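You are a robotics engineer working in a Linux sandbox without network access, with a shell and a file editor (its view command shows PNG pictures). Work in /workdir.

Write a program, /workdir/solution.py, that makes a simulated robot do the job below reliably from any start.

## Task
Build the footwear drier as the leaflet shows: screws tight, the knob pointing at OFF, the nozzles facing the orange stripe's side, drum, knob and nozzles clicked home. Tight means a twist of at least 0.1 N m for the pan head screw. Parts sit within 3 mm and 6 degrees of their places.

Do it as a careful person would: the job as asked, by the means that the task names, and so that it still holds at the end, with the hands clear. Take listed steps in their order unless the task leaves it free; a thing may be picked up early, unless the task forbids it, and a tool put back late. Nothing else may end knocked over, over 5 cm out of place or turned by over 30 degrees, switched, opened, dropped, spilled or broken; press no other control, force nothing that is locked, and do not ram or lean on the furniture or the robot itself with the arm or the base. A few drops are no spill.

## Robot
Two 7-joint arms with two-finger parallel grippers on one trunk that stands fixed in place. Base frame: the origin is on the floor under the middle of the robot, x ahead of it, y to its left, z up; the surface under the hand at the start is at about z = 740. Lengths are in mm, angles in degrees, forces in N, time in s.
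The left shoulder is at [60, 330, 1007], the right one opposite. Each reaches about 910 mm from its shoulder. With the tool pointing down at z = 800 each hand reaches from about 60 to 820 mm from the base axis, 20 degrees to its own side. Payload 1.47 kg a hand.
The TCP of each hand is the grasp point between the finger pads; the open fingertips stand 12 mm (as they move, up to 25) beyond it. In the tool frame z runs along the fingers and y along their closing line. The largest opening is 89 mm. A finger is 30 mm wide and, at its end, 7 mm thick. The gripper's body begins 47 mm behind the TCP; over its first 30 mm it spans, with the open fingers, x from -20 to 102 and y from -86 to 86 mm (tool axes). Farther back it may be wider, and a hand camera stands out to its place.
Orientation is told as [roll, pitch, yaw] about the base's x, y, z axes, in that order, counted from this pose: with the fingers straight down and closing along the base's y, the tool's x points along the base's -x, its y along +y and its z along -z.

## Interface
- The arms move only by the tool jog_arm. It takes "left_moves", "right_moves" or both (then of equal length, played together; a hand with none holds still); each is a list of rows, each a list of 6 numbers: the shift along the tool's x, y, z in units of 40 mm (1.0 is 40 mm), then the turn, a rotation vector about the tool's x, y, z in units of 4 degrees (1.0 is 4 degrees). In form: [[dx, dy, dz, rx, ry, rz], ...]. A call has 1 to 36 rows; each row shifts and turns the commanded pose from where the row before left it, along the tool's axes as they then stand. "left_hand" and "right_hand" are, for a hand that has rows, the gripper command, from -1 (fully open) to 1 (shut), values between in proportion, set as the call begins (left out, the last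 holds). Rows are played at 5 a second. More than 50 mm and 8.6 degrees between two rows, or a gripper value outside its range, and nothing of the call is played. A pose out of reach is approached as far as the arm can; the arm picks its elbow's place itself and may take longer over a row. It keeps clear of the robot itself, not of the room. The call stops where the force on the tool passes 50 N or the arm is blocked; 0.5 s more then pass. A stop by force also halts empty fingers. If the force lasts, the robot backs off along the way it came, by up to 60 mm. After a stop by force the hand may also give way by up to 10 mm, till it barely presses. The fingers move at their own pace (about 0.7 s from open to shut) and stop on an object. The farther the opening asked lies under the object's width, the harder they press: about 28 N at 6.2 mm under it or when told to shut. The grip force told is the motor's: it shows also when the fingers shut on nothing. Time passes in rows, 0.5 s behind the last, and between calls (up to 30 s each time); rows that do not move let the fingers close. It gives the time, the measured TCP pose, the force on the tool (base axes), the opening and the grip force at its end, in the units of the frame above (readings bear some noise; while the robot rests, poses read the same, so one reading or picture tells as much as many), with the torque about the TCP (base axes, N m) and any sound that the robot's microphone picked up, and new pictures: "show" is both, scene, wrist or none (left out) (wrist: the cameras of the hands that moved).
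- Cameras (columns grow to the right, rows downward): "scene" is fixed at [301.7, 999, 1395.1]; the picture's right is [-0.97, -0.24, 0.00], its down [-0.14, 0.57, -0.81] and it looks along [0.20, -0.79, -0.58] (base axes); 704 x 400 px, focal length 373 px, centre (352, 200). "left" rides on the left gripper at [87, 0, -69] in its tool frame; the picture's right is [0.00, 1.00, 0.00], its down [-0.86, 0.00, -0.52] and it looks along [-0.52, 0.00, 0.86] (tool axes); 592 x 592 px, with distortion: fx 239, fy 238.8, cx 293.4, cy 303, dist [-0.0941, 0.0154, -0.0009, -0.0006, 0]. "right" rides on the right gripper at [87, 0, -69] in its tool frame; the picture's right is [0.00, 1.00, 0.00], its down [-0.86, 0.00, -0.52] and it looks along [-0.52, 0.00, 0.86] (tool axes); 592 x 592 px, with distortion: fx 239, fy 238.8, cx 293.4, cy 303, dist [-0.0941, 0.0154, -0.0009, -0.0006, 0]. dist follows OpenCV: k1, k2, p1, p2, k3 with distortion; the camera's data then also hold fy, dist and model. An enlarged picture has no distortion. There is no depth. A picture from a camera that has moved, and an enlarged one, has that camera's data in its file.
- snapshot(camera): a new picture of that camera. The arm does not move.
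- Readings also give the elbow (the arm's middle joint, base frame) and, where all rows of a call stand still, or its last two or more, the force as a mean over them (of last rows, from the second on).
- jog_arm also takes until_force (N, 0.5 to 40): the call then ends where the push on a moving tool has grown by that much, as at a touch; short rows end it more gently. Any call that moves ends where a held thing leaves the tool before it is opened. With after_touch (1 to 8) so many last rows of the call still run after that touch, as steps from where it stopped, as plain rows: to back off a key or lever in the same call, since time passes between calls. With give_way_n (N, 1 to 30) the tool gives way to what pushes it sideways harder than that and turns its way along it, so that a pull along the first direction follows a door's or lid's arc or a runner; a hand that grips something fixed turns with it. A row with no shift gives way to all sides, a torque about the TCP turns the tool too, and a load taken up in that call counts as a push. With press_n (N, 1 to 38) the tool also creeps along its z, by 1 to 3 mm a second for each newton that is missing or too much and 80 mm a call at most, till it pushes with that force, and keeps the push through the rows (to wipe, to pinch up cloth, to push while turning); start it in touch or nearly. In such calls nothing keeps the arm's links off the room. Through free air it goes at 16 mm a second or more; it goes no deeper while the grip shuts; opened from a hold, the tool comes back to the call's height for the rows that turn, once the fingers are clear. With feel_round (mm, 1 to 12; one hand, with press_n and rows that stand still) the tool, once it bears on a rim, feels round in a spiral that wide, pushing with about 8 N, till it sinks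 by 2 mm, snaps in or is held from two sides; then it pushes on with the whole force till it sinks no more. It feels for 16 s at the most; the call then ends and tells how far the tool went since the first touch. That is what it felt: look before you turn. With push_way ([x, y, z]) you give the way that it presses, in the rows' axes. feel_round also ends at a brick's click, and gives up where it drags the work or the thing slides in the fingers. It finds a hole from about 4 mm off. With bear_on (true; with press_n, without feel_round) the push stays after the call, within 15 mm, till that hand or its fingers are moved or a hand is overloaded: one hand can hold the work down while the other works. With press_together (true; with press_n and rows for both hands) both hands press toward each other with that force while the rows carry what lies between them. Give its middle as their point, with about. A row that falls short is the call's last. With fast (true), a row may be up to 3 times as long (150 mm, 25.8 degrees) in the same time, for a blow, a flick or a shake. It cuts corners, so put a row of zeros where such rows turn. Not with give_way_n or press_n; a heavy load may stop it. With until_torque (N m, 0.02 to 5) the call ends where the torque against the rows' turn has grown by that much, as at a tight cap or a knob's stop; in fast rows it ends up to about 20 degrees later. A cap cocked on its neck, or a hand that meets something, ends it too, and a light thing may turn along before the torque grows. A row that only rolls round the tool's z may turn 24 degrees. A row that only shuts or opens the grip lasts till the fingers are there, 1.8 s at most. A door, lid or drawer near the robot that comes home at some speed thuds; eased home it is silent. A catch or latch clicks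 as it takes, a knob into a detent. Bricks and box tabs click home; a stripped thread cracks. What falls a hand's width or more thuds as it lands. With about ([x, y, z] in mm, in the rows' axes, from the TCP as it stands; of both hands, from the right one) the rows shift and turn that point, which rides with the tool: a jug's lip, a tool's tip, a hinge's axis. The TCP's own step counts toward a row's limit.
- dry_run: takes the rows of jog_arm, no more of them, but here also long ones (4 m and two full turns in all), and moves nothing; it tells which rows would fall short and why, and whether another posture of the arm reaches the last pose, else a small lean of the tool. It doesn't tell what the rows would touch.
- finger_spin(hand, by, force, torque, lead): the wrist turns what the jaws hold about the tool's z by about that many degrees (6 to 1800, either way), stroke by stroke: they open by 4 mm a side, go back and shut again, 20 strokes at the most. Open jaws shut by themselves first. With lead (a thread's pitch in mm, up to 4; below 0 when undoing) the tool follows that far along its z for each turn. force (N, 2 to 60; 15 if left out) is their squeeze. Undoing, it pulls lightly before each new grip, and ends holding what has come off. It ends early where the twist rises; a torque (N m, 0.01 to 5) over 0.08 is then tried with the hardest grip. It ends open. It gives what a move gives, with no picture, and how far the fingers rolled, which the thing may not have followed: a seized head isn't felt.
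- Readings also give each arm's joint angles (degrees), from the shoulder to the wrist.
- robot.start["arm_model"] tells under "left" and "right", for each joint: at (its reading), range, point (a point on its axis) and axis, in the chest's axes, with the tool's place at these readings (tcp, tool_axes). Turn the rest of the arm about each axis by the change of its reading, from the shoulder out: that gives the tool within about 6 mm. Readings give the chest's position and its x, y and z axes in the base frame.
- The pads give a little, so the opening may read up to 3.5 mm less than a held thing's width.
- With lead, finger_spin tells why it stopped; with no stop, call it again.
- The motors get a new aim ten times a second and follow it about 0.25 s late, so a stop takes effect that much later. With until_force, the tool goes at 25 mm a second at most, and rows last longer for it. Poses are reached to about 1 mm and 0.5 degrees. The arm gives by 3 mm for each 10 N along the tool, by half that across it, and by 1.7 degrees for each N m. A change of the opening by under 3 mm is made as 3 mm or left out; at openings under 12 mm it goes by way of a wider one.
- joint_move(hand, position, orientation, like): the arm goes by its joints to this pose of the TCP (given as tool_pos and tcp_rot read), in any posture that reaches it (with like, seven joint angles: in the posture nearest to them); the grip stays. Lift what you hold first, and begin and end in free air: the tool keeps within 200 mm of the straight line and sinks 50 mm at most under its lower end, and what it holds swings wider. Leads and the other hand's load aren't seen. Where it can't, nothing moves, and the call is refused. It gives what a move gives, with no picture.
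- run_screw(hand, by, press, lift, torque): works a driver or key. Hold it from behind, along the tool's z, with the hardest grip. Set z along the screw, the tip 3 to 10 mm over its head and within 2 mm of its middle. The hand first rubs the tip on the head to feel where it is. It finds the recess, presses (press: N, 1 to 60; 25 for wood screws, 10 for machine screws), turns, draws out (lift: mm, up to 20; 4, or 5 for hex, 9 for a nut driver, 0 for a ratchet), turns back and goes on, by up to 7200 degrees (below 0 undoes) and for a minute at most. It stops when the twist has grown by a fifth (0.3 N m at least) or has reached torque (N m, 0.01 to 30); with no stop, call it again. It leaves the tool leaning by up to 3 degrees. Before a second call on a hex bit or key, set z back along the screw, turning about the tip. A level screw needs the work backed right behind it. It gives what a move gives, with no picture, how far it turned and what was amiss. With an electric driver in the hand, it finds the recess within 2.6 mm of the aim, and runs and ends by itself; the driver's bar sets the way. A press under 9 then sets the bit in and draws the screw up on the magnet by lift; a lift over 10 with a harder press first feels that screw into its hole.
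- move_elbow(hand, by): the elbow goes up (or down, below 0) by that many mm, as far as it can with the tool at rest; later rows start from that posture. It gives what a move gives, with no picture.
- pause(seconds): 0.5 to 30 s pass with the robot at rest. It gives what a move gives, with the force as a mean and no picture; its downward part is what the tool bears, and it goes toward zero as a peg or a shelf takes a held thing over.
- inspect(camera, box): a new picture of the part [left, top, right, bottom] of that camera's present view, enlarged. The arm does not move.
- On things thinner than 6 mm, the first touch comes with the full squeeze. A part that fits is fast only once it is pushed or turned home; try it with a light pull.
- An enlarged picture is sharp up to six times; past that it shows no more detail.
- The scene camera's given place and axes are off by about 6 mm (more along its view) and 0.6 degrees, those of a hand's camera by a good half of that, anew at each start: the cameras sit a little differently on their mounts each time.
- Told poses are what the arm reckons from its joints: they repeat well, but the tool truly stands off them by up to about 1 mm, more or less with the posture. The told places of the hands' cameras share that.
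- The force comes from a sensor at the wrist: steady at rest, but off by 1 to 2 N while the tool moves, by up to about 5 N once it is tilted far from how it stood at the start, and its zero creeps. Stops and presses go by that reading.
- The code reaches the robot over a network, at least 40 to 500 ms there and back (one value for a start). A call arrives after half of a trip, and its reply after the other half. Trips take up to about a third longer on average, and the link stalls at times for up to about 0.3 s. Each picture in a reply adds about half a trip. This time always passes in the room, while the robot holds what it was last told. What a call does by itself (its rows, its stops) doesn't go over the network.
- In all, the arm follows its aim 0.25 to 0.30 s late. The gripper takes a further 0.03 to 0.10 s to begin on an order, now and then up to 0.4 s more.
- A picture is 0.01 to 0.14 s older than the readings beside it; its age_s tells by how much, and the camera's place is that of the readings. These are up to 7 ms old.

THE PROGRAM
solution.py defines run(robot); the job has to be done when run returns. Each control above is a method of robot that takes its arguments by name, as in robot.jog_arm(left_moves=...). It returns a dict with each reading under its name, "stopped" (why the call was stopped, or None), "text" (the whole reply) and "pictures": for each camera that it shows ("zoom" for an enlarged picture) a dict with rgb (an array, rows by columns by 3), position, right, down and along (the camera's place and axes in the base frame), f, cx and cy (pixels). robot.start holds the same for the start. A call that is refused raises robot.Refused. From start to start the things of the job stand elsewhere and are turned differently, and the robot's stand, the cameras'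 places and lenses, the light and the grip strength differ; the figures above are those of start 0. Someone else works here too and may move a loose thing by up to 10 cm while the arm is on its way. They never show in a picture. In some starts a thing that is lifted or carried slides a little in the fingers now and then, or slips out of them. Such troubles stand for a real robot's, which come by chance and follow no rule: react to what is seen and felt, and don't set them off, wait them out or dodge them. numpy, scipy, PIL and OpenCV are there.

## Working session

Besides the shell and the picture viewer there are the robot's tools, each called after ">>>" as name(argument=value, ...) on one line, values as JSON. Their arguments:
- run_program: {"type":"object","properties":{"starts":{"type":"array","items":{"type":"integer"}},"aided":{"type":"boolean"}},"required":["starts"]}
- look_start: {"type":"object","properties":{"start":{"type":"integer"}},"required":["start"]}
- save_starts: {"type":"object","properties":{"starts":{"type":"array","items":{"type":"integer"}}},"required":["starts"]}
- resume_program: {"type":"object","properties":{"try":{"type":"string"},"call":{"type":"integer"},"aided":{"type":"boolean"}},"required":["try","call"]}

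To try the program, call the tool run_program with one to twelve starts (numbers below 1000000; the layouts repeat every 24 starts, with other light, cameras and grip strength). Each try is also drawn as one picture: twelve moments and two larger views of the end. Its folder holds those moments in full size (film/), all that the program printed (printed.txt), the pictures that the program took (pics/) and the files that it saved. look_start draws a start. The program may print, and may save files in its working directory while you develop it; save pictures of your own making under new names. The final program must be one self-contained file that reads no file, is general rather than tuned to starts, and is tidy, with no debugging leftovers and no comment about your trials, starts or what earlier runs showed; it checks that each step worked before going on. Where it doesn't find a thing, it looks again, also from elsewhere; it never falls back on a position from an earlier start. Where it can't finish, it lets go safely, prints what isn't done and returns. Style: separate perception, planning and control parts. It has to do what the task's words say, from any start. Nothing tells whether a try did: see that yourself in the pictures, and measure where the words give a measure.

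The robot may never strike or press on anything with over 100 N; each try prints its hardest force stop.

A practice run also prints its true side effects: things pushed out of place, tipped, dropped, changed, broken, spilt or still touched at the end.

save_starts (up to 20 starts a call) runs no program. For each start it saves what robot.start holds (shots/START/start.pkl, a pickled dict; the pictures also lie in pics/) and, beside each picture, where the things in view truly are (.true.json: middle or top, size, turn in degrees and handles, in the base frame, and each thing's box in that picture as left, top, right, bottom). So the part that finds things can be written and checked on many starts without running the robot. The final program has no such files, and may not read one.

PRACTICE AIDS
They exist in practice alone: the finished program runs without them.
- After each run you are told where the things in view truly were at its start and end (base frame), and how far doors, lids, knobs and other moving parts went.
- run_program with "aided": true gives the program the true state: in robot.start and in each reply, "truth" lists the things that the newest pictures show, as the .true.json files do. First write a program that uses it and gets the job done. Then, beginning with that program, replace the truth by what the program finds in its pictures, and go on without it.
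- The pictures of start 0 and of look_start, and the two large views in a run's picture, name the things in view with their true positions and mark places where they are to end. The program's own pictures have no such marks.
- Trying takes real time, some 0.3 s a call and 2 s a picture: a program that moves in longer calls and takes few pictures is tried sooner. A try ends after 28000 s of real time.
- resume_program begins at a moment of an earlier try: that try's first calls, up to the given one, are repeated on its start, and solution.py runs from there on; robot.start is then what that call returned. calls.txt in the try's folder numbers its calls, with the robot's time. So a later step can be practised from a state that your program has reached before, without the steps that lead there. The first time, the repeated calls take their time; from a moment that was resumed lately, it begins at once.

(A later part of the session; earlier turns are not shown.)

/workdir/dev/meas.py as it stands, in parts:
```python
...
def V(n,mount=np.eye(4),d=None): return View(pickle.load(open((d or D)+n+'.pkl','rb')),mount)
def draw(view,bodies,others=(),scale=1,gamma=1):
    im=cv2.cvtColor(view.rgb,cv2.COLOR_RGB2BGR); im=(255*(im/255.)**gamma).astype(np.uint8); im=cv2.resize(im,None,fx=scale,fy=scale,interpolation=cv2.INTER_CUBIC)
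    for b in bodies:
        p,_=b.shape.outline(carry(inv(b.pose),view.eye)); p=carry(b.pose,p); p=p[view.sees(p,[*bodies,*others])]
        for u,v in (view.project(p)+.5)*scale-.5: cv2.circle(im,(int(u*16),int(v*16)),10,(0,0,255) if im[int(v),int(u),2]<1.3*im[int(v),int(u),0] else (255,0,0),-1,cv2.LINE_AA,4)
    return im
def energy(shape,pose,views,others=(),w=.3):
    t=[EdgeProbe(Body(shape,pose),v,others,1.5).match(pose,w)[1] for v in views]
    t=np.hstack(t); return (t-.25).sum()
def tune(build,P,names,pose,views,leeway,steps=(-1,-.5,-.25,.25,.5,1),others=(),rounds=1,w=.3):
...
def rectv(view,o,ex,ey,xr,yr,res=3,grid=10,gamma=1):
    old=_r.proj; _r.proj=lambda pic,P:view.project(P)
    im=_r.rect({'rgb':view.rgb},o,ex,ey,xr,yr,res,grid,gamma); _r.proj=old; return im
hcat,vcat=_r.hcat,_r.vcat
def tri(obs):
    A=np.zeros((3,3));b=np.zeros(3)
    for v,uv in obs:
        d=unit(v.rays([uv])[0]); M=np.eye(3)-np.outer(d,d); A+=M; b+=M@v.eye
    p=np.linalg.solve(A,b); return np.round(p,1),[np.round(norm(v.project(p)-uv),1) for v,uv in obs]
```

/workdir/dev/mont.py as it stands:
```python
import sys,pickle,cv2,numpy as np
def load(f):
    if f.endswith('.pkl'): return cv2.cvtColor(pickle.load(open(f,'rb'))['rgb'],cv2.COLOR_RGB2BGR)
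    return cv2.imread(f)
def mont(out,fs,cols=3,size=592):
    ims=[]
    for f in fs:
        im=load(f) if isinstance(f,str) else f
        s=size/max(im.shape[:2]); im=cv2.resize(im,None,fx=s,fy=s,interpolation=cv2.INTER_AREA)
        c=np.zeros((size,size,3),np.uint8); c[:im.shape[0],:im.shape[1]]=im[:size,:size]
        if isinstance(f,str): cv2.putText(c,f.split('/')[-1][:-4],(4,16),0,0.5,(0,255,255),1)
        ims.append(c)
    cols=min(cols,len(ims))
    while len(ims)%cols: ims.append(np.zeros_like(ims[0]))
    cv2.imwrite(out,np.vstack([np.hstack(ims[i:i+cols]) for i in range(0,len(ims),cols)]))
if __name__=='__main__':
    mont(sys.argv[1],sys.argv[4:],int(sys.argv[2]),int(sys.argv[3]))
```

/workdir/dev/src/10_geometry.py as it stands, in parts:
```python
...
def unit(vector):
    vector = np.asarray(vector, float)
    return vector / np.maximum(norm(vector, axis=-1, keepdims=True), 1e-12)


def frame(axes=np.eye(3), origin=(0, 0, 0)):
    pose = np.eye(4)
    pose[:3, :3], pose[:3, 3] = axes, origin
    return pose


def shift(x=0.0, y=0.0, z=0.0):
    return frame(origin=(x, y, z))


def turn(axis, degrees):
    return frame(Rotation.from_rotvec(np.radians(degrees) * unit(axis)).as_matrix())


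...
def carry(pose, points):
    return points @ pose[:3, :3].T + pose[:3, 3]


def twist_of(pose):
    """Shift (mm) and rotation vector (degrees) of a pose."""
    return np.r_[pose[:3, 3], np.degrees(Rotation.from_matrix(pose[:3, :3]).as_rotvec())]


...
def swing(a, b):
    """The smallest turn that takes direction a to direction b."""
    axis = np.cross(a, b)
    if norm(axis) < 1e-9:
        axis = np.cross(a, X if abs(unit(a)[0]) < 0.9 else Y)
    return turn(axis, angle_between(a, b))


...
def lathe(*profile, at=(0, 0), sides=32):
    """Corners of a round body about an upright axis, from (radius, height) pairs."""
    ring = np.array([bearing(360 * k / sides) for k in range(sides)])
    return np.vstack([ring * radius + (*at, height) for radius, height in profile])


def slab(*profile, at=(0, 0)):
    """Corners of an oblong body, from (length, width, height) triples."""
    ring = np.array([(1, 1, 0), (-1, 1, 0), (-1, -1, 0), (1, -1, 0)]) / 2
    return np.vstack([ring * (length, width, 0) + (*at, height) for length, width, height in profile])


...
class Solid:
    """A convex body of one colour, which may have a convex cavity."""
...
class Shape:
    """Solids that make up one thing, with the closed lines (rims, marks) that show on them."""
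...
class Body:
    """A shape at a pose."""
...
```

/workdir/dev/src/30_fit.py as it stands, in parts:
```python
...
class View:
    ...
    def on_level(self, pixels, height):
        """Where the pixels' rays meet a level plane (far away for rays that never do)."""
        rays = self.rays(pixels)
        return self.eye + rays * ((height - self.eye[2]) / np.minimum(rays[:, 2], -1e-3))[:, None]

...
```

```bash
cd /workdir && cat > /tmp/m2.py <<'EOF'
exec(open('/workdir/dev/meas.py').read())
mR=np.load('/workdir/dev/mountR.npy'); mL=np.load('/workdir/dev/mountL.npy')
A=[V(f'nozA_n{i}',mR) for i in range(3)]; B=[V(f'nozB_n{i}',mR) for i in range(3)]; C=[V(f'nozC_n{i}',mR) for i in range(3)]
def build(P):
    r,h,c=P['r'],P['h'],P['c']
    prof=[(r,0)]+[(r-c+c*np.cos(a),h-P['d']-c+c*np.sin(a)) for a in np.radians([0,20,40,60,75])]+[(r*0.45,h-P['d']*.25),(1,h)]
    body=Solid(lathe(*prof),'orange',lathe((P['ri'],-1),(P['ri'],P['deep'])))
    T=shift(0,0,P['sz'])@turn(X,90-P['tilt'])
    sp=Solid(carry(T,lathe((P['sr'],0),(P['sr'],P['sl']))),'orange',carry(T,lathe((P['sri'],P['sl']-10),(P['sri'],P['sl']+1))))
    return Shape([body,sp],[lathe((r,P['g'])),lathe((P['ri'],0)),carry(T,lathe((P['sri'],P['sl'])))],1.0)
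P=dict(r=16.5,h=44,c=5,d=1.5,ri=13.5,deep=16,sz=28,tilt=12,sr=12,sl=35,sri=10,g=15)
def pose(o,z,my):
    z=unit(z); y=-unit(np.array(my)-z*(z@my)); return frame(np.c_[np.cross(y,z),y,z],o)
pa=pose([642.8,-50.9,740],Z,np.array([-20,-27,0.]))
pb=pose([606.3,-145.8,757],[4.9,-45,0],np.array([36,0,-3.]))
pc=pose([508.5,-56.3,757],[-0.3,1,0],np.array([1,0,0.]))
lw=[4,4,2,5,5,8]
pa,s=fit(Body(build(P),pa),A,[4,4,1,.01,.01,8],reach=5);print(s)
pb,s=fit(Body(build(P),pb),B,lw,reach=5);print(s)
for it in range(3):
  for k in P:
    if k=='deep': continue
    def E(Q):
        sh=build(Q); return energy(sh,pa,A,w=.5/(1+it*.5))+energy(sh,pb,B,w=.5/(1+it*.5))
    best=(E(P),P[k])
    for s in np.array([-1.5,-.75,-.3,.3,.75,1.5])/(1+it)*(2 if k=='tilt' else 1):
        Q=dict(P);Q[k]=P[k]+s
        if Q[k]>0: best=max(best,(E(Q),Q[k]))
    P[k]=round(float(best[1]),2)
  pa,s1=fit(Body(build(P),pa),A,[4,4,1,.01,.01,8],reach=3)
  pb,s2=fit(Body(build(P),pb),B,lw,reach=3)
  print(P,s1,s2,pa[:3,3],pb[:3,3],pb[2,:3],flush=True)
sh=build(P)
mont('/tmp/o.png',[draw(v,[Body(sh,p)]) for vs,p in ((A,pa),(B,pb)) for v in vs],3,500)
EOF
time python3 /tmp/m2.py
```

```text
0.4975729165036385
0.5695558355001331
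{'r': 16.5, 'h': 45.5, 'c': 5.0, 'd': 1.5, 'ri': 15.0, 'deep': 16, 'sz': 28.0, 'tilt': 12.0, 'sr': 12.3, 'sl': 35.0, 'sri': 11.5, 'g': 14.25} 0.6001027455789578 0.6452088697167635 [642.1069665  -50.7001755  740.17517135] [ 606.06108724 -146.05305459  756.71527758] [9.99721409e-01 2.35940479e-02 6.52437435e-04]
{'r': 16.5, 'h': 45.65, 'c': 4.62, 'd': 1.5, 'ri': 15.75, 'deep': 16, 'sz': 28.0, 'tilt': 11.7, 'sr': 12.3, 'sl': 35.0, 'sri': 11.88, 'g': 14.25} 0.6064183604174725 0.6549231743995779 [642.18375063 -50.57890391 739.96413252] [ 606.05519295 -146.02728457  756.75148038] [ 9.99637598e-01  2.69181102e-02 -2.97275244e-04]
{'r': 16.5, 'h': 45.55, 'c': 4.52, 'd': 1.5, 'ri': 16.25, 'deep': 16, 'sz': 28.1, 'tilt': 11.2, 'sr': 12.3, 'sl': 35.0, 'sri': 11.88, 'g': 14.25} 0.6041636636163772 0.621993670119109 [642.20070755 -50.55041341 739.94855849] [ 606.1336897  -146.06925879  756.61405444] [0.99963244 0.02699489 0.00250171]
real	0m34.012s
user	1m7.395s
sys	0m0.124s
```

View /tmp/o.png

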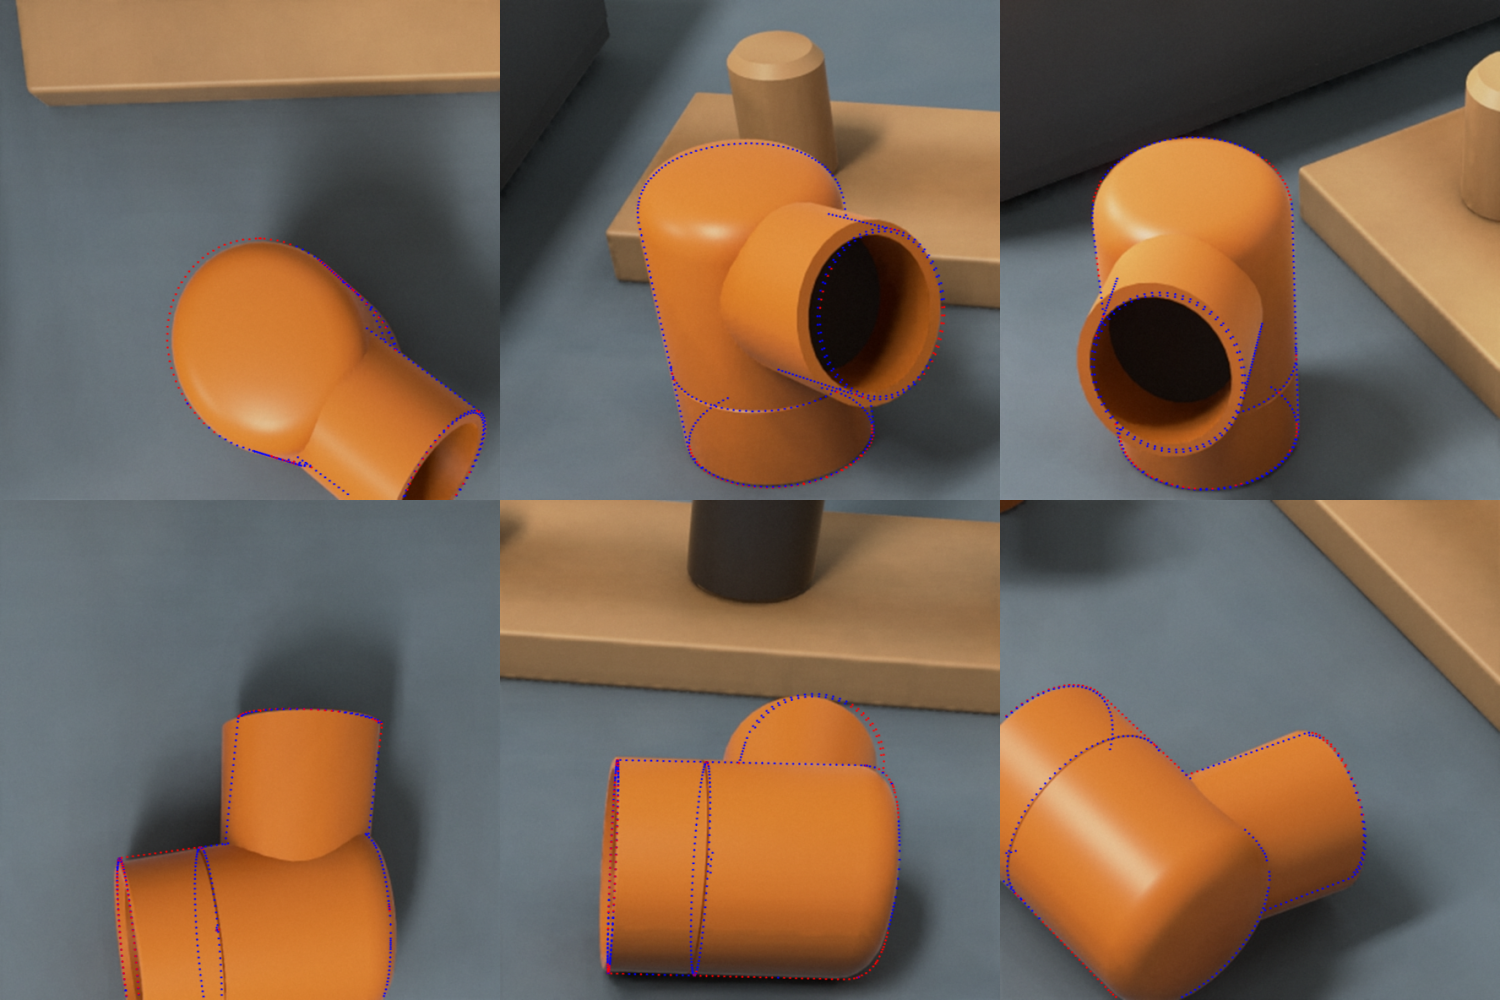

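```bash
cd /workdir && cat > /tmp/m2.py <<'EOF'
import os; os.environ['OPENBLAS_NUM_THREADS']='1'
exec(open('/workdir/dev/meas.py').read())
mR=np.load('/workdir/dev/mountR.npy'); mL=np.load('/workdir/dev/mountL.npy')
A=[V(f'nozA_n{i}',mR) for i in range(3)]; B=[V(f'nozB_n{i}',mR) for i in range(3)]; C=[V(f'nozC_n{i}',mR) for i in range(3)]
def build(P):
    r,h,c=P['r'],P['h'],P['c']
    prof=[(r,0)]+[(r-c+c*np.cos(a),h-P['d']-c+c*np.sin(a)) for a in np.radians([0,20,40,60,75])]+[(r*0.45,h-P['d']*.25),(1,h)]
    body=Solid(lathe(*prof),'orange',lathe((P['ri'],-1),(P['ri'],P['deep'])))
    T=shift(0,0,P['sz'])@turn(X,90-P['tilt'])
    sp=Solid(carry(T,lathe((P['sr0'],0),(P['sr'],P['sl']))),'orange',carry(T,lathe((P['sri'],P['sl']-10),(P['sri'],P['sl']+1))))
    return Shape([body,sp],[lathe((r,P['g'])),lathe((P['ri'],0)),carry(T,lathe((P['sri'],P['sl'])))],1.0)
P=dict(r=16.5,h=46,c=6,d=1.5,ri=13.9,deep=14,sz=28,tilt=11,sr=13,sr0=13,sl=35,sri=11,g=14.3)
def pose(o,z,my):
    z=unit(z); y=-unit(np.array(my)-z*(z@my)); return frame(np.c_[np.cross(y,z),y,z],o)
pa=pose([642.2,-50.6,740],Z,np.array([-20,-27,0.]))
pb=pose([606.1,-145.8,756.7],[4.9,-45,0],np.array([36,0,-3.]))
pc=pose([508.5,-56.3,757],[-0.3,1,0],np.array([1,0,0.]))
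lw=[4,4,2,5,5,8]
pa,s=fit(Body(build(P),pa),A,[4,4,1,.01,.01,8],reach=5);print(s)
pb,s=fit(Body(build(P),pb),B,lw,reach=5);print(s,pb)
vs=A+B; ps=[pa]*3+[pb]*3
for it in range(4):
  r=[fit(Body(build(P),p),[v],[.4,.4,.4,.5,.5,.5],reach=2) for v,p in zip(vs,[pa]*3+[pb]*3)]
  ps=[x[0] for x in r]
  for k in P:
    if k in('deep','ri','sri'): continue
    def E(Q):
        sh=build(Q); return sum(energy(sh,p,[v],w=.35) for v,p in zip(vs,ps))
    best=(E(P),P[k])
    for s in np.array([-1,-.5,-.2,.2,.5,1])/(1+it*.5)*(2 if k=='tilt' else 1):
        Q=dict(P);Q[k]=P[k]+s
        if Q[k]>0: best=max(best,(E(Q),Q[k]))
    P[k]=round(float(best[1]),2)
  pa,s1=fit(Body(build(P),pa),A,[4,4,1,.01,.01,8],reach=3)
  pb,s2=fit(Body(build(P),pb),B,lw,reach=3)
  print(P,np.round([x[1] for x in r],2),pa[:3,3],pb[:3,3],pb[2,:3],flush=True)
sh=build(P)
mont('/tmp/o.png',[draw(v,[Body(sh,p)]) for v,p in zip(vs,ps)],3,500)
EOF
time python3 /tmp/m2.py; python3 -c "import threadpoolctl" ; python3 -c "import numpy,scipy,cv2;print(numpy.__version__,scipy.__version__,cv2.__version__)"
```

```text
0.6378361087529965
0.6509736082128906 [[ 8.47504584e-02 -9.87943896e-01  1.29553919e-01  6.05948326e+02]
 [ 7.51592348e-03 -1.29384160e-01 -9.91566059e-01 -1.45969303e+02]
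 [ 9.96373861e-01  8.50093954e-02 -3.54005614e-03  7.56924826e+02]
 [ 0.00000000e+00  0.00000000e+00  0.00000000e+00  1.00000000e+00]]
{'r': 16.5, 'h': 46.0, 'c': 5.8, 'd': 1.5, 'ri': 13.9, 'deep': 14, 'sz': 28.0, 'tilt': 11.0, 'sr': 13.2, 'sr0': 12.8, 'sl': 34.8, 'sri': 11, 'g': 13.8} [0.75 0.7  0.75 0.72 0.74 0.82] [642.13556124 -50.53853421 740.45853109] [ 605.79944821 -146.22378185  757.08086092] [ 0.99691907  0.07677635 -0.01605463]
{'r': 16.5, 'h': 46.0, 'c': 5.93, 'd': 1.5, 'ri': 13.9, 'deep': 14, 'sz': 28.0, 'tilt': 11.0, 'sr': 13.33, 'sr0': 12.8, 'sl': 34.67, 'sri': 11, 'g': 13.8} [0.77 0.83 0.82 0.77 0.73 0.86] [642.10193658 -50.63058653 740.47823044] [ 605.76200681 -146.20381422  757.1006999 ] [ 0.99688875  0.07675027 -0.01795036]
{'r': 16.5, 'h': 46.1, 'c': 6.03, 'd': 1.5, 'ri': 13.9, 'deep': 14, 'sz': 28.0, 'tilt': 11.0, 'sr': 13.33, 'sr0': 12.7, 'sl': 34.57, 'sri': 11, 'g': 13.8} [0.8  0.85 0.85 0.78 0.88 0.87] [642.04110688 -50.74333841 740.45270072] [ 605.78344217 -146.23853809  757.07733084] [ 0.99700964  0.07537774 -0.01702872]
{'r': 16.5, 'h': 46.18, 'c': 6.11, 'd': 1.5, 'ri': 13.9, 'deep': 14, 'sz': 28.0, 'tilt': 11.0, 'sr': 13.41, 'sr0': 12.5, 'sl': 34.49, 'sri': 11, 'g': 13.8} [0.82 0.85 0.85 0.81 0.88 0.89] [642.01312793 -50.81497689 740.43255349] [ 605.78370838 -146.24601587  757.06887036] [ 0.99712455  0.07389131 -0.0168138 ]
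2.3.5 1.16.1 4.12.0
real	0m46.135s
user	0m45.988s
sys	0m0.116s
Traceback (most recent call last):
  File "<string>", line 1, in <module>
    import threadpoolctl
ModuleNotFoundError: No module named 'threadpoolctl'
```

View /tmp/o.png

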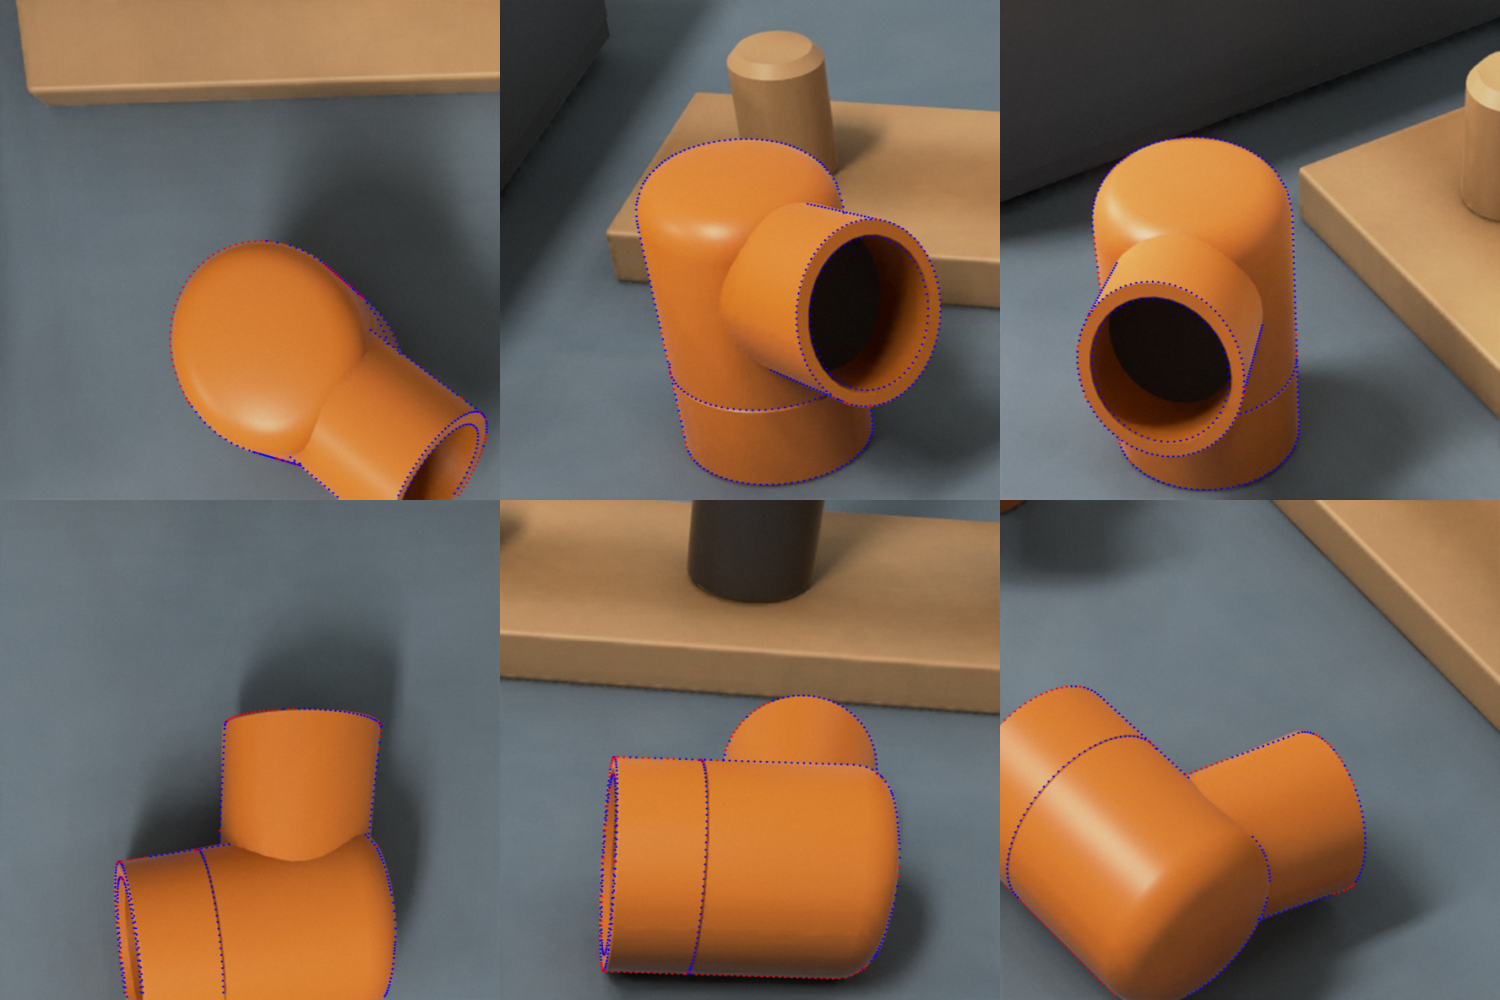

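```bash
cd /workdir && cat > /tmp/m3.py <<'EOF'
import os; os.environ['OPENBLAS_NUM_THREADS']='1'
exec(open('/workdir/dev/meas.py').read())
mR=np.load('/workdir/dev/mountR.npy'); mL=np.load('/workdir/dev/mountL.npy')
S=[V(f'stand_t{i}',mL) for i in range(3)]+[V(f'standz_t{i}',mL) for i in range(3)]
def build(P):
    base=Solid(slab((P['L'],P['W'],0),(P['L'],P['W'],P['H'])),'wood')
    pl=Solid(slab((P['pl'],P['pw'],P['H']),(P['pl'],P['pw'],P['ph']),at=(P['px'],P['py'])),'wood')
    bl=Solid(slab((P['bl'],P['bw'],P['H']),(P['bl'],P['bw'],P['bh']),at=(P['bx'],P['by'])),'wood')
    return Shape([base,pl,bl],[lathe((P['hr'],P['ph']),at=(P['px'],P['py']+s*P['hd'])) for s in(-1,1)]+[lathe((P['br'],P['bh']),at=(P['bx'],P['by']))],2.0)
P=dict(L=95,W=110,H=12,pl=36,pw=80,ph=20,px=-28.5,py=-10,bl=34,bw=34,bh=83,bx=28.5,by=33,hr=3,hd=20,br=4)
p=shift(467.5,500,740)
p,s=fit(Body(build(P),p),S,[4,4,.5,.01,.01,4],reach=5);print(s,twist_of(p))
P,p=tune(build,P,list(P),p,S,[2,2,.3,.01,.01,2],steps=(-2,-1,-.5,.5,1,2),rounds=2,w=.6)
P,p=tune(build,P,list(P),p,S,[2,2,.3,.01,.01,2],steps=(-.5,-.25,.25,.5),rounds=1,w=.35)
mont('/tmp/o.png',[draw(v,[Body(build(P),p)]) for v in S],3,500)
c=carry(p,np.array([P['bx'],P['by'],0]));print(c)
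ims=[]
for v in S[1:3]:
    ex=unit(np.cross(c-v.eye,Z)); ims.append(rectv(v,c+(0,0,230),ex,-Z,(-30,30),(0,170),5,5))
cv2.imwrite('/tmp/r.png',hcat(ims))
EOF
time python3 /tmp/m3.py
```

```text
0.5200876182460923 [ 4.67094945e+02  4.99876425e+02  7.40142563e+02  2.47791638e-04
 -5.72841898e-03  5.63577779e-01]
{'L': 94.5, 'W': 110, 'H': 11.5, 'pl': 38, 'pw': 80, 'ph': 20, 'px': -28.5, 'py': -10, 'bl': 34, 'bw': 33.5, 'bh': 84, 'bx': 28.0, 'by': 33, 'hr': 2, 'hd': 19, 'br': 2} [ 4.6716e+02  4.9973e+02  7.4004e+02  1.0000e-02 -1.0000e-02  3.2000e-01] 0.648
{'L': 94.5, 'W': 110, 'H': 11.5, 'pl': 37.5, 'pw': 80, 'ph': 20, 'px': -28.5, 'py': -10, 'bl': 34, 'bw': 33.0, 'bh': 84.5, 'bx': 28.0, 'by': 33, 'hr': 1.5, 'hd': 21, 'br': 2} [ 4.6716e+02  4.9963e+02  7.3996e+02  2.0000e-02 -1.0000e-02  2.6000e-01] 0.656
{'L': 94.5, 'W': 110, 'H': 11.25, 'pl': 37.5, 'pw': 79.75, 'ph': 19.5, 'px': -28.5, 'py': -10, 'bl': 33.75, 'bw': 33.0, 'bh': 84.5, 'bx': 28.0, 'by': 33, 'hr': 1.25, 'hd': 21.25, 'br': 2} [ 4.6716e+02  4.9968e+02  7.4009e+02  3.0000e-02 -2.0000e-02  2.9000e-01] 0.663
[494.99741887 532.8220299  740.11850036]
real	0m19.691s
user	0m17.360s
sys	0m2.314s
```

View /tmp/o.png

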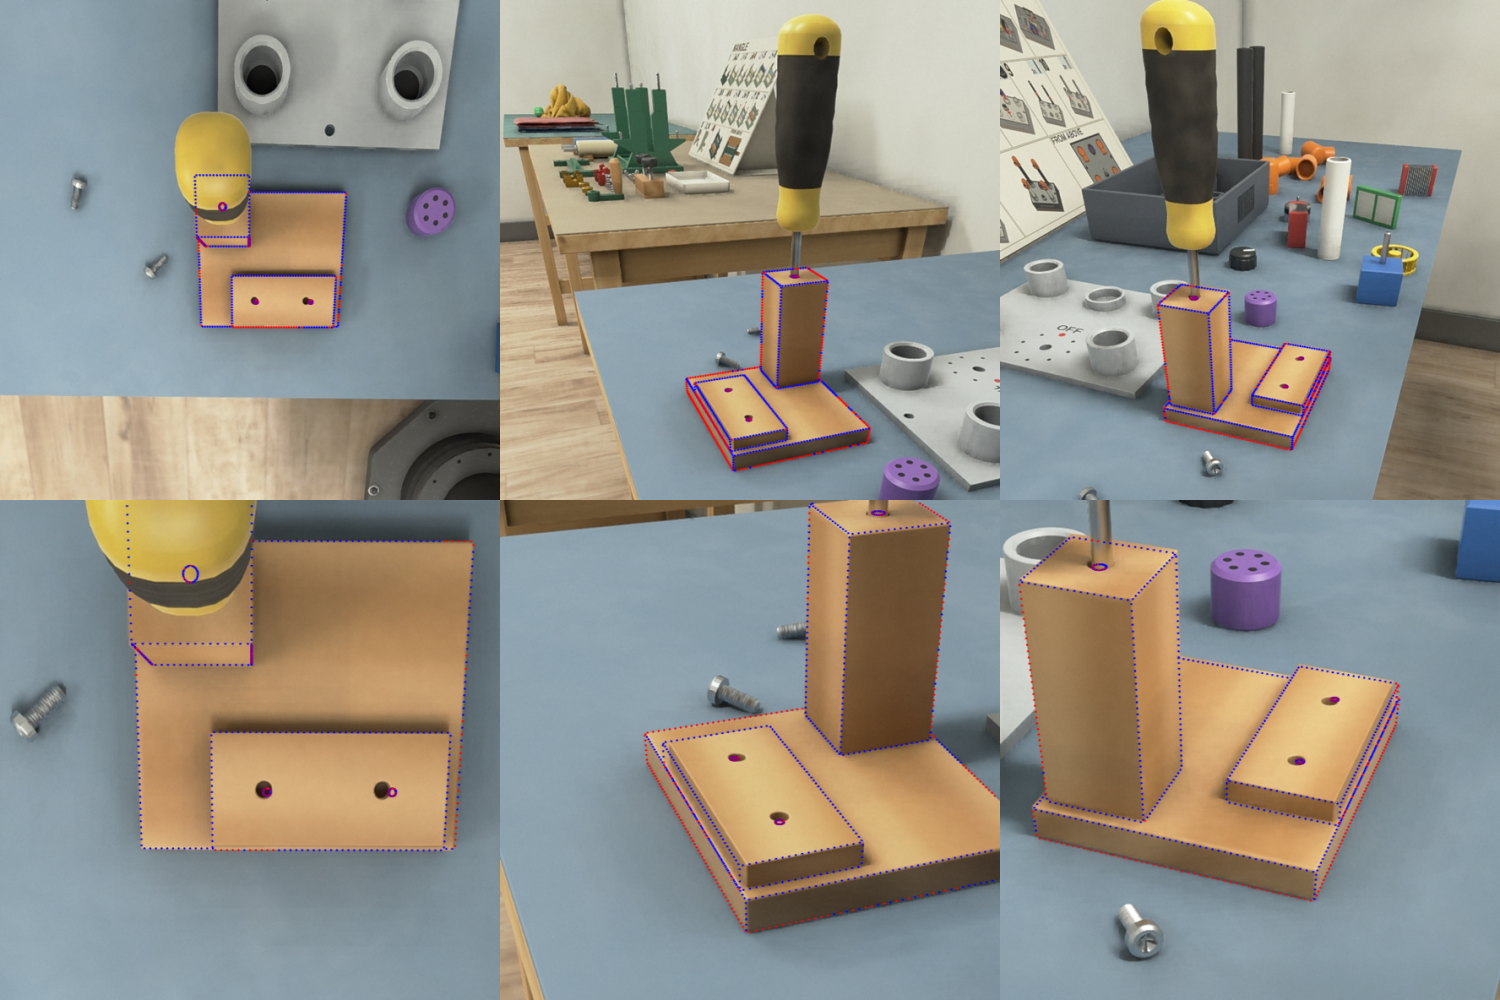

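View /tmp/r.png

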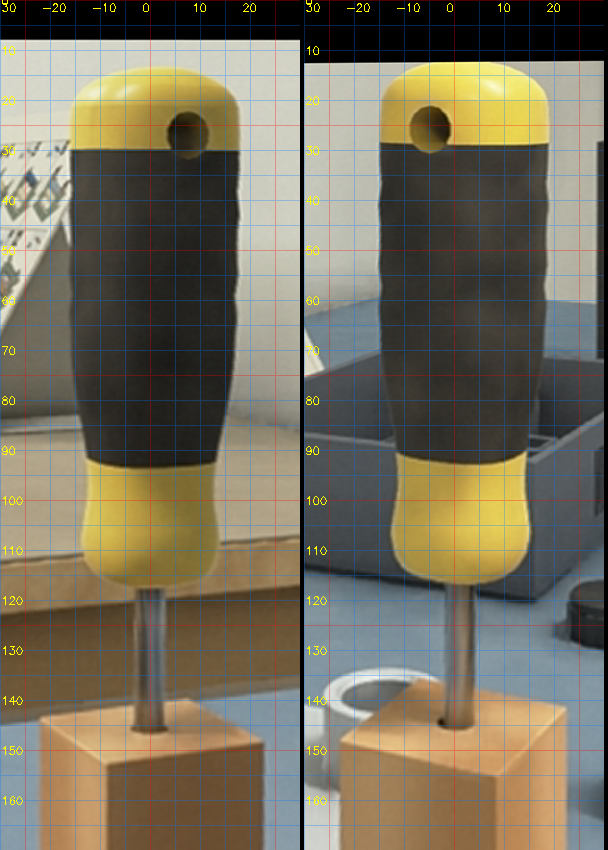

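```bash
cd /workdir && python3 dev/mont.py /tmp/o.png 3 592 runs/009_start0/full_{s2,t2,r1,r2,c3,p4}.pkl
```

```text
(no output)
```

View /tmp/o.png

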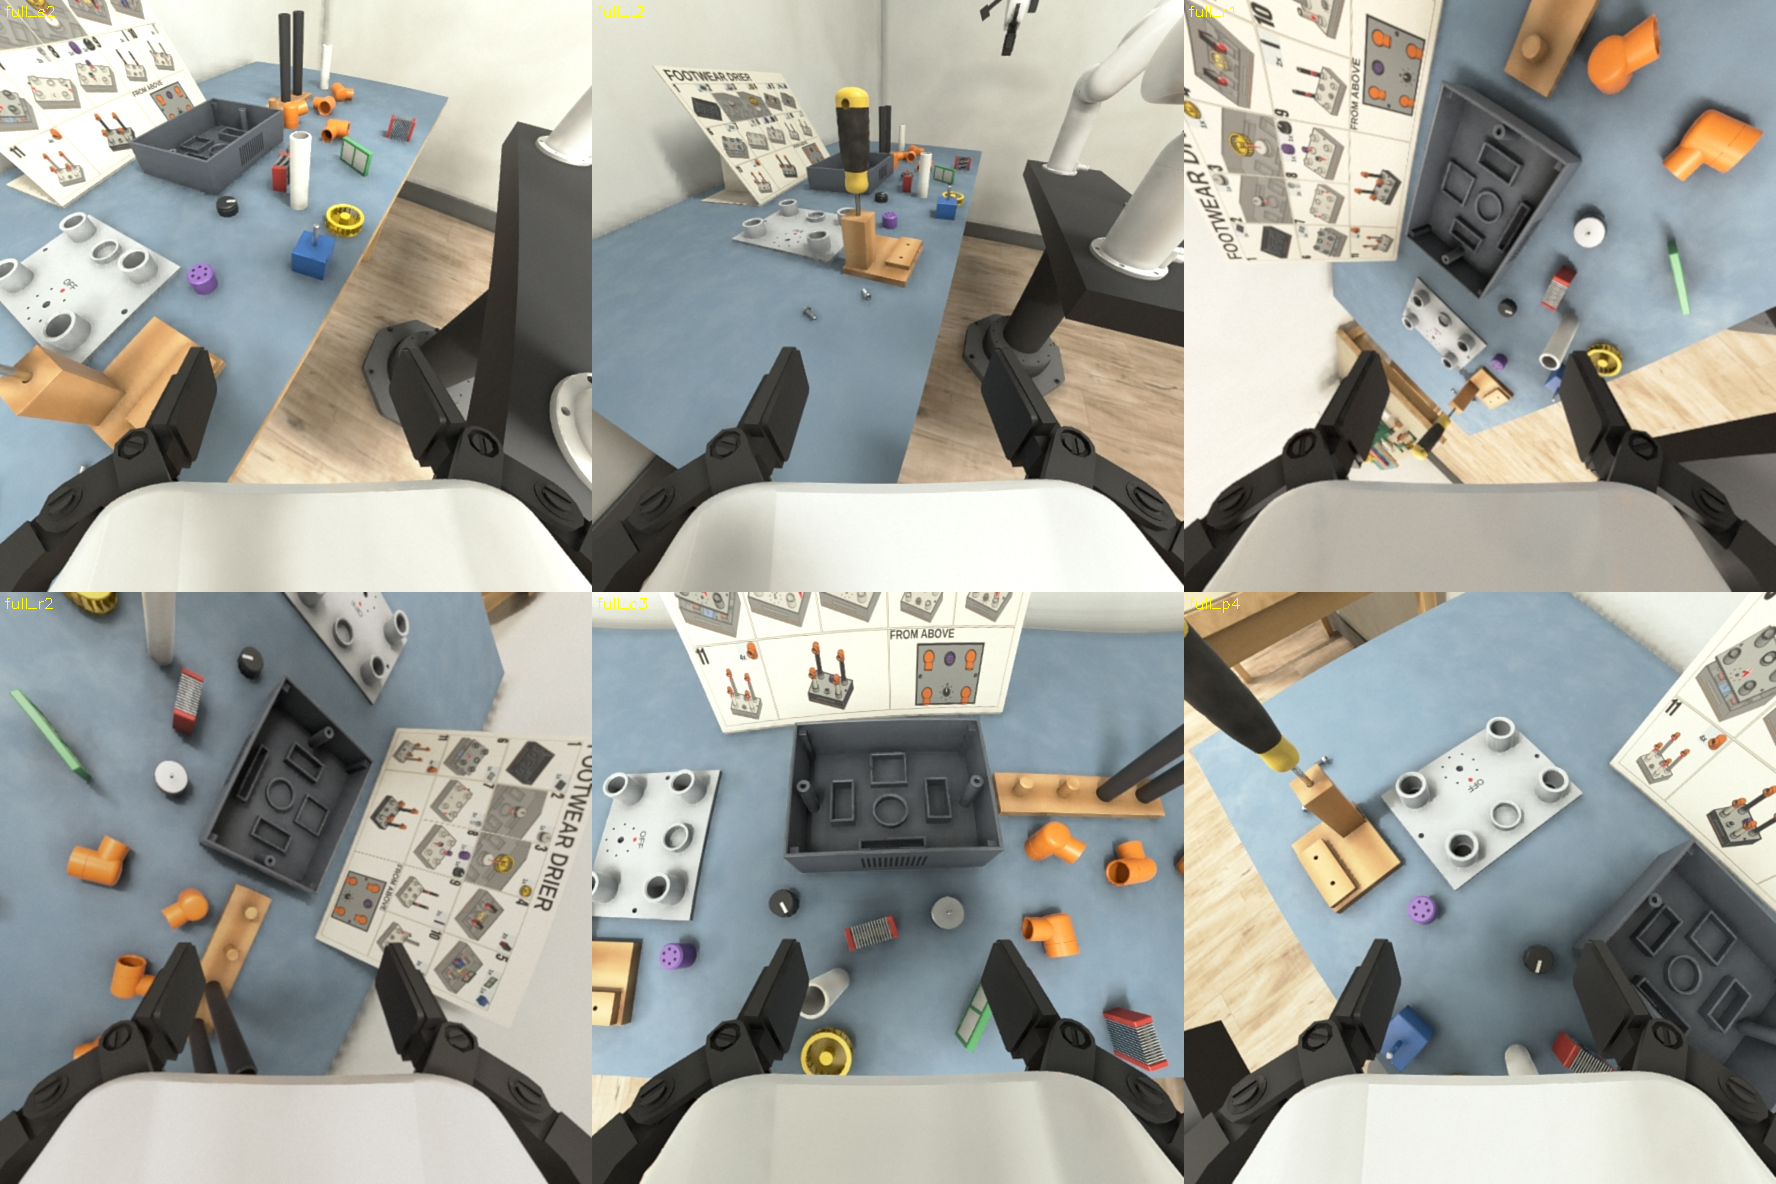

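```bash
cd /workdir && cat > /tmp/m4.py <<'EOF'
import os; os.environ['OPENBLAS_NUM_THREADS']='1'
exec(open('/workdir/dev/meas.py').read())
mR=np.load('/workdir/dev/mountR.npy'); mL=np.load('/workdir/dev/mountL.npy')
F={n:V('full_'+n,mR if n[0] in 'rn' else mL) for n in 's2 t2 r1 r2 c3 p4'.split()}
print('BL',tri([(F['s2'],(60,207)),(F['t2'],(165,207)),(F['r1'],(212,260)),(F['r2'],(397,138)),(F['c3'],(131,139)),(F['p4'],(428,170))]))
print('BR',tri([(F['r2'],(317,347)),(F['c3'],(411,119))]))
print('TL',tri([(F['t2'],(61,66)),(F['r1'],(30,263))]))
print('TR',tri([(F['t2'],(191,73)),(F['r2'],(512,433))]))
print('foot',F['s2'].on_level([(5,185)],740),F['t2'].on_level([(127,197)],740))
print('table',F['t2'].on_level([(390,151),(311,450),(0,240),(290,150),(100,195)],740).round(), F['s2'].on_level([(447,96),(255,62)],740).round(),F['p4'].on_level([(10,158),(297,2)],740).round())
S=[V(f'rack_n{i}',mR) for i in range(3)]
def build(P):
    base=Solid(slab((P['L'],P['W'],0),(P['L'],P['W'],P['H'])),'wood')
    return Shape([base]+[Solid(lathe((P['r'],P['H']),(P['r'],P['h']-P['c']),(P['r']-P['c'],P['h']),at=(x,0))) for x in(-96,-32,32,96)],[],2.0)
P=dict(L=250,W=60,H=10,r=9.5,h=32,c=2)
p=shift(719,-128,740)@turn(Z,-88)
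p,s=fit(Body(build(P),p),S,[4,4,.5,.01,.01,4],reach=5);print(s,twist_of(p))
P,p=tune(build,P,list(P),p,S,[2,2,.3,.01,.01,2],steps=(-2,-1,-.5,.5,1,2),rounds=2,w=.6)
ims=[draw(v,[Body(build(P),p)]) for v in S]
S=[V(f'screw_t{i}',mL) for i in range(3)]
def build2(P):
    return Shape([Solid(lathe((P['r']-.6,0),(P['r'],.7),(P['r'],P['l']),sides=24),'steel'),Solid(lathe((P['R'],P['l']),(P['R'],P['l']+P['h']-P['c']),(P['R']-P['c'],P['l']+P['h']),sides=24),'steel')],[],.7)
P=dict(r=3,l=16,R=5.5,h=4,c=1.2)
s_=592/440
tip=tri([(S[0],(303*s_,175*s_)),(S[1],(300*s_,243*s_)),(S[2],(242*s_,175*s_))]);head=tri([(S[0],(222*s_,260*s_)),(S[1],(207*s_,205*s_)),(S[2],(290*s_,248*s_))]);print(tip,head)
p=shift(*tip[0])@swing(Z,head[0]-tip[0])
p,s=fit(Body(build2(P),p),S,[1,1,1,3,3,3],reach=2);print(s,twist_of(p))
P,p=tune(build2,P,list(P),p,S,[1,1,1,3,3,3],steps=(-.4,-.2,.2,.4),rounds=2,w=.2);print(p[:3,2])
mont('/tmp/o.png',ims+[draw(v,[Body(build2(P),p)]) for v in S],3,500)
EOF
time python3 /tmp/m4.py
```

```text
BL (array([829.3, 387.2, 742.6]), [np.float64(1.4), np.float64(1.3), np.float64(1.5), np.float64(0.3), np.float64(0.5), np.float64(2.2)])
BR (array([860.8, -33.3, 748.6]), [np.float64(1.1), np.float64(1.4)])
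TL (array([ 981.4,  392.8, 1013.5]), [np.float64(5.4), np.float64(4.4)])
TR (array([ 995. ,  -12.4, 1008.5]), [np.float64(0.4), np.float64(0.9)])
foot [[1026.96997548  401.41432611  740.        ]] [[1000.06350767  355.97277887  740.        ]]
table [[ 361. -545.  740.]
 [ 363.  749.  740.]
 [1087.  626.  740.]
 [ 787. -339.  740.]
 [1103.  363.  740.]] [[ 366. -542.  740.]
 [1082. -527.  740.]] [[366. 823. 740.]
 [940. 804. 740.]]
0.5347975138973315 [ 7.20669075e+02 -1.27667777e+02  7.40024951e+02 -1.64783791e-03
  1.04116709e-03 -8.82952002e+01]
{'L': 249, 'W': 59.5, 'H': 9.5, 'r': 9.0, 'h': 32, 'c': 2} [ 7.2052e+02 -1.2788e+02  7.4045e+02  1.0000e-02 -0.0000e+00 -8.8300e+01] 0.584
{'L': 249.5, 'W': 59.5, 'H': 9.5, 'r': 9.0, 'h': 32, 'c': 2} [ 7.2053e+02 -1.2783e+02  7.4043e+02  2.0000e-02 -1.0000e-02 -8.8300e+01] 0.585
(array([470.8, 581.1, 742.3]), [np.float64(4.4), np.float64(4.3), np.float64(5.3)]) (array([457.4, 595.3, 745.4]), [np.float64(2.4), np.float64(2.8), np.float64(3.1)])
0.7292354613983927 [470.57325589 580.97828051 741.46167226 -57.10831407 -53.37517321
  -1.04943316]
{'r': 2.8, 'l': 16, 'R': 5.5, 'h': 4, 'c': 1.0} [470.66 581.08 741.52 -57.17 -53.8   -0.89] 0.743
{'r': 2.8, 'l': 16, 'R': 5.5, 'h': 4, 'c': 1.0} [470.66 581.07 741.52 -57.17 -53.82  -0.91] 0.745
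[-0.66496873  0.71987208  0.19899943]
real	0m9.198s
user	0m8.843s
sys	0m0.337s
```

View /tmp/o.png

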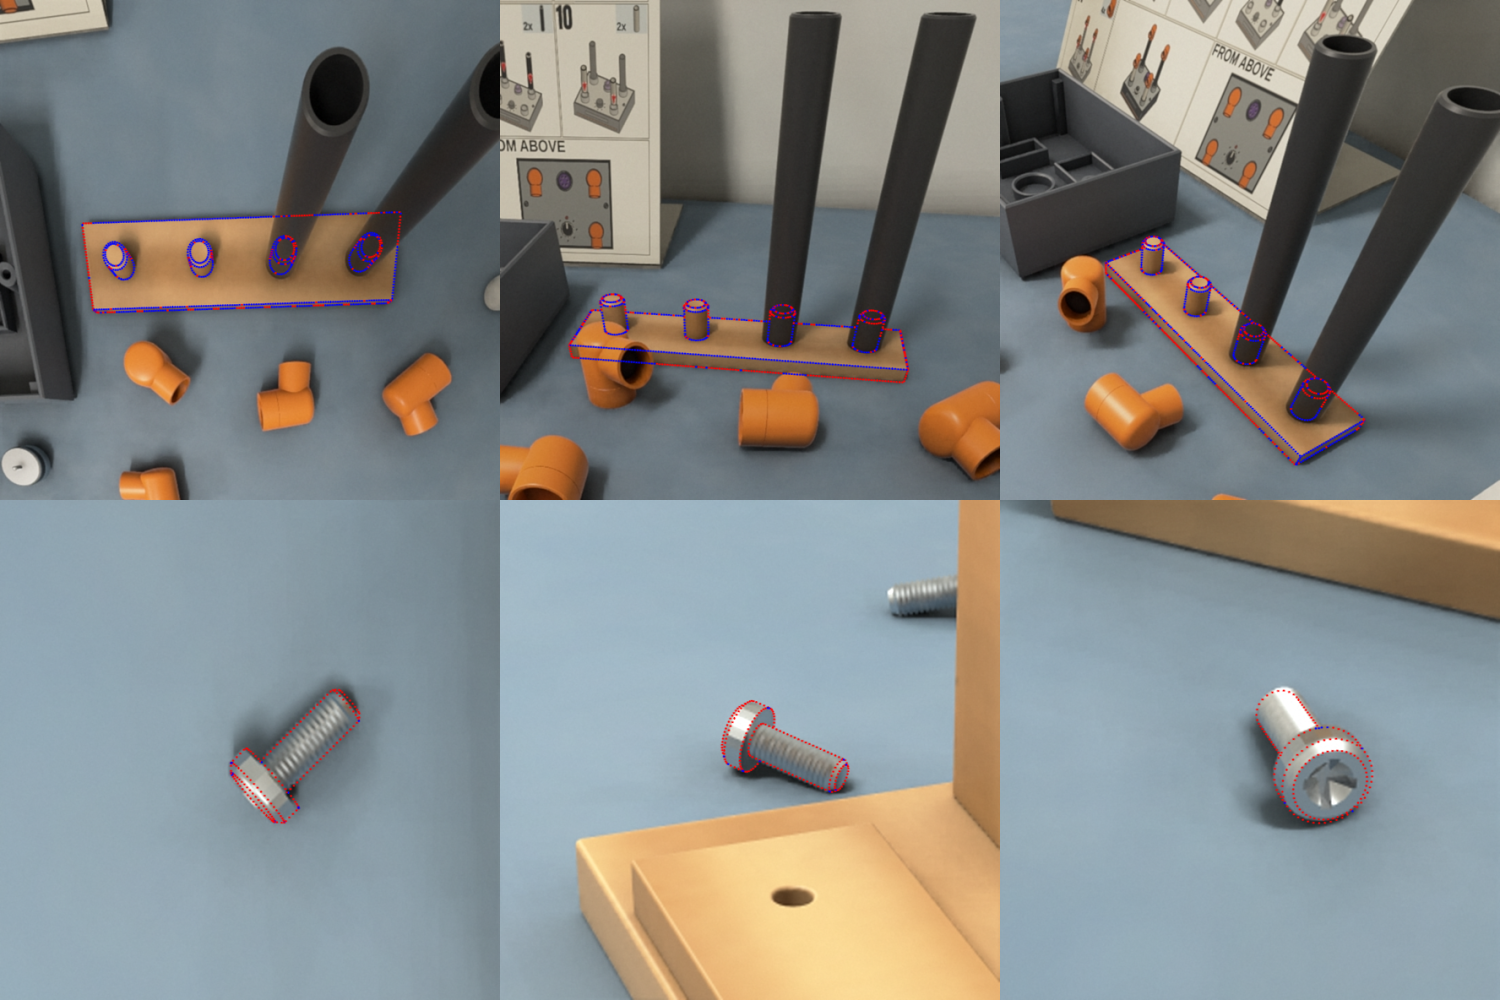

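```bash
ls -lt /tmp/*.py | head -40; for f in $(grep -l "def build\|def case\|def plate" /tmp/*.py | grep -v "/m[1-4].py"); do echo "== $f"; grep -v "^print\|^mont\|^import\|^exec" $f | head -40; done
```

```text
-rw-r--r-- 1 agent agent 2150 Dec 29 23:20 /tmp/m4.py
-rw-r--r-- 1 agent agent 1340 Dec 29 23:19 /tmp/m3.py
-rw-r--r-- 1 agent agent 2112 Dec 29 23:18 /tmp/m2.py
-rw-r--r-- 1 agent agent  908 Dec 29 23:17 /tmp/m1.py
-rw-r--r-- 1 agent agent  682 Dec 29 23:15 /tmp/a.py
```

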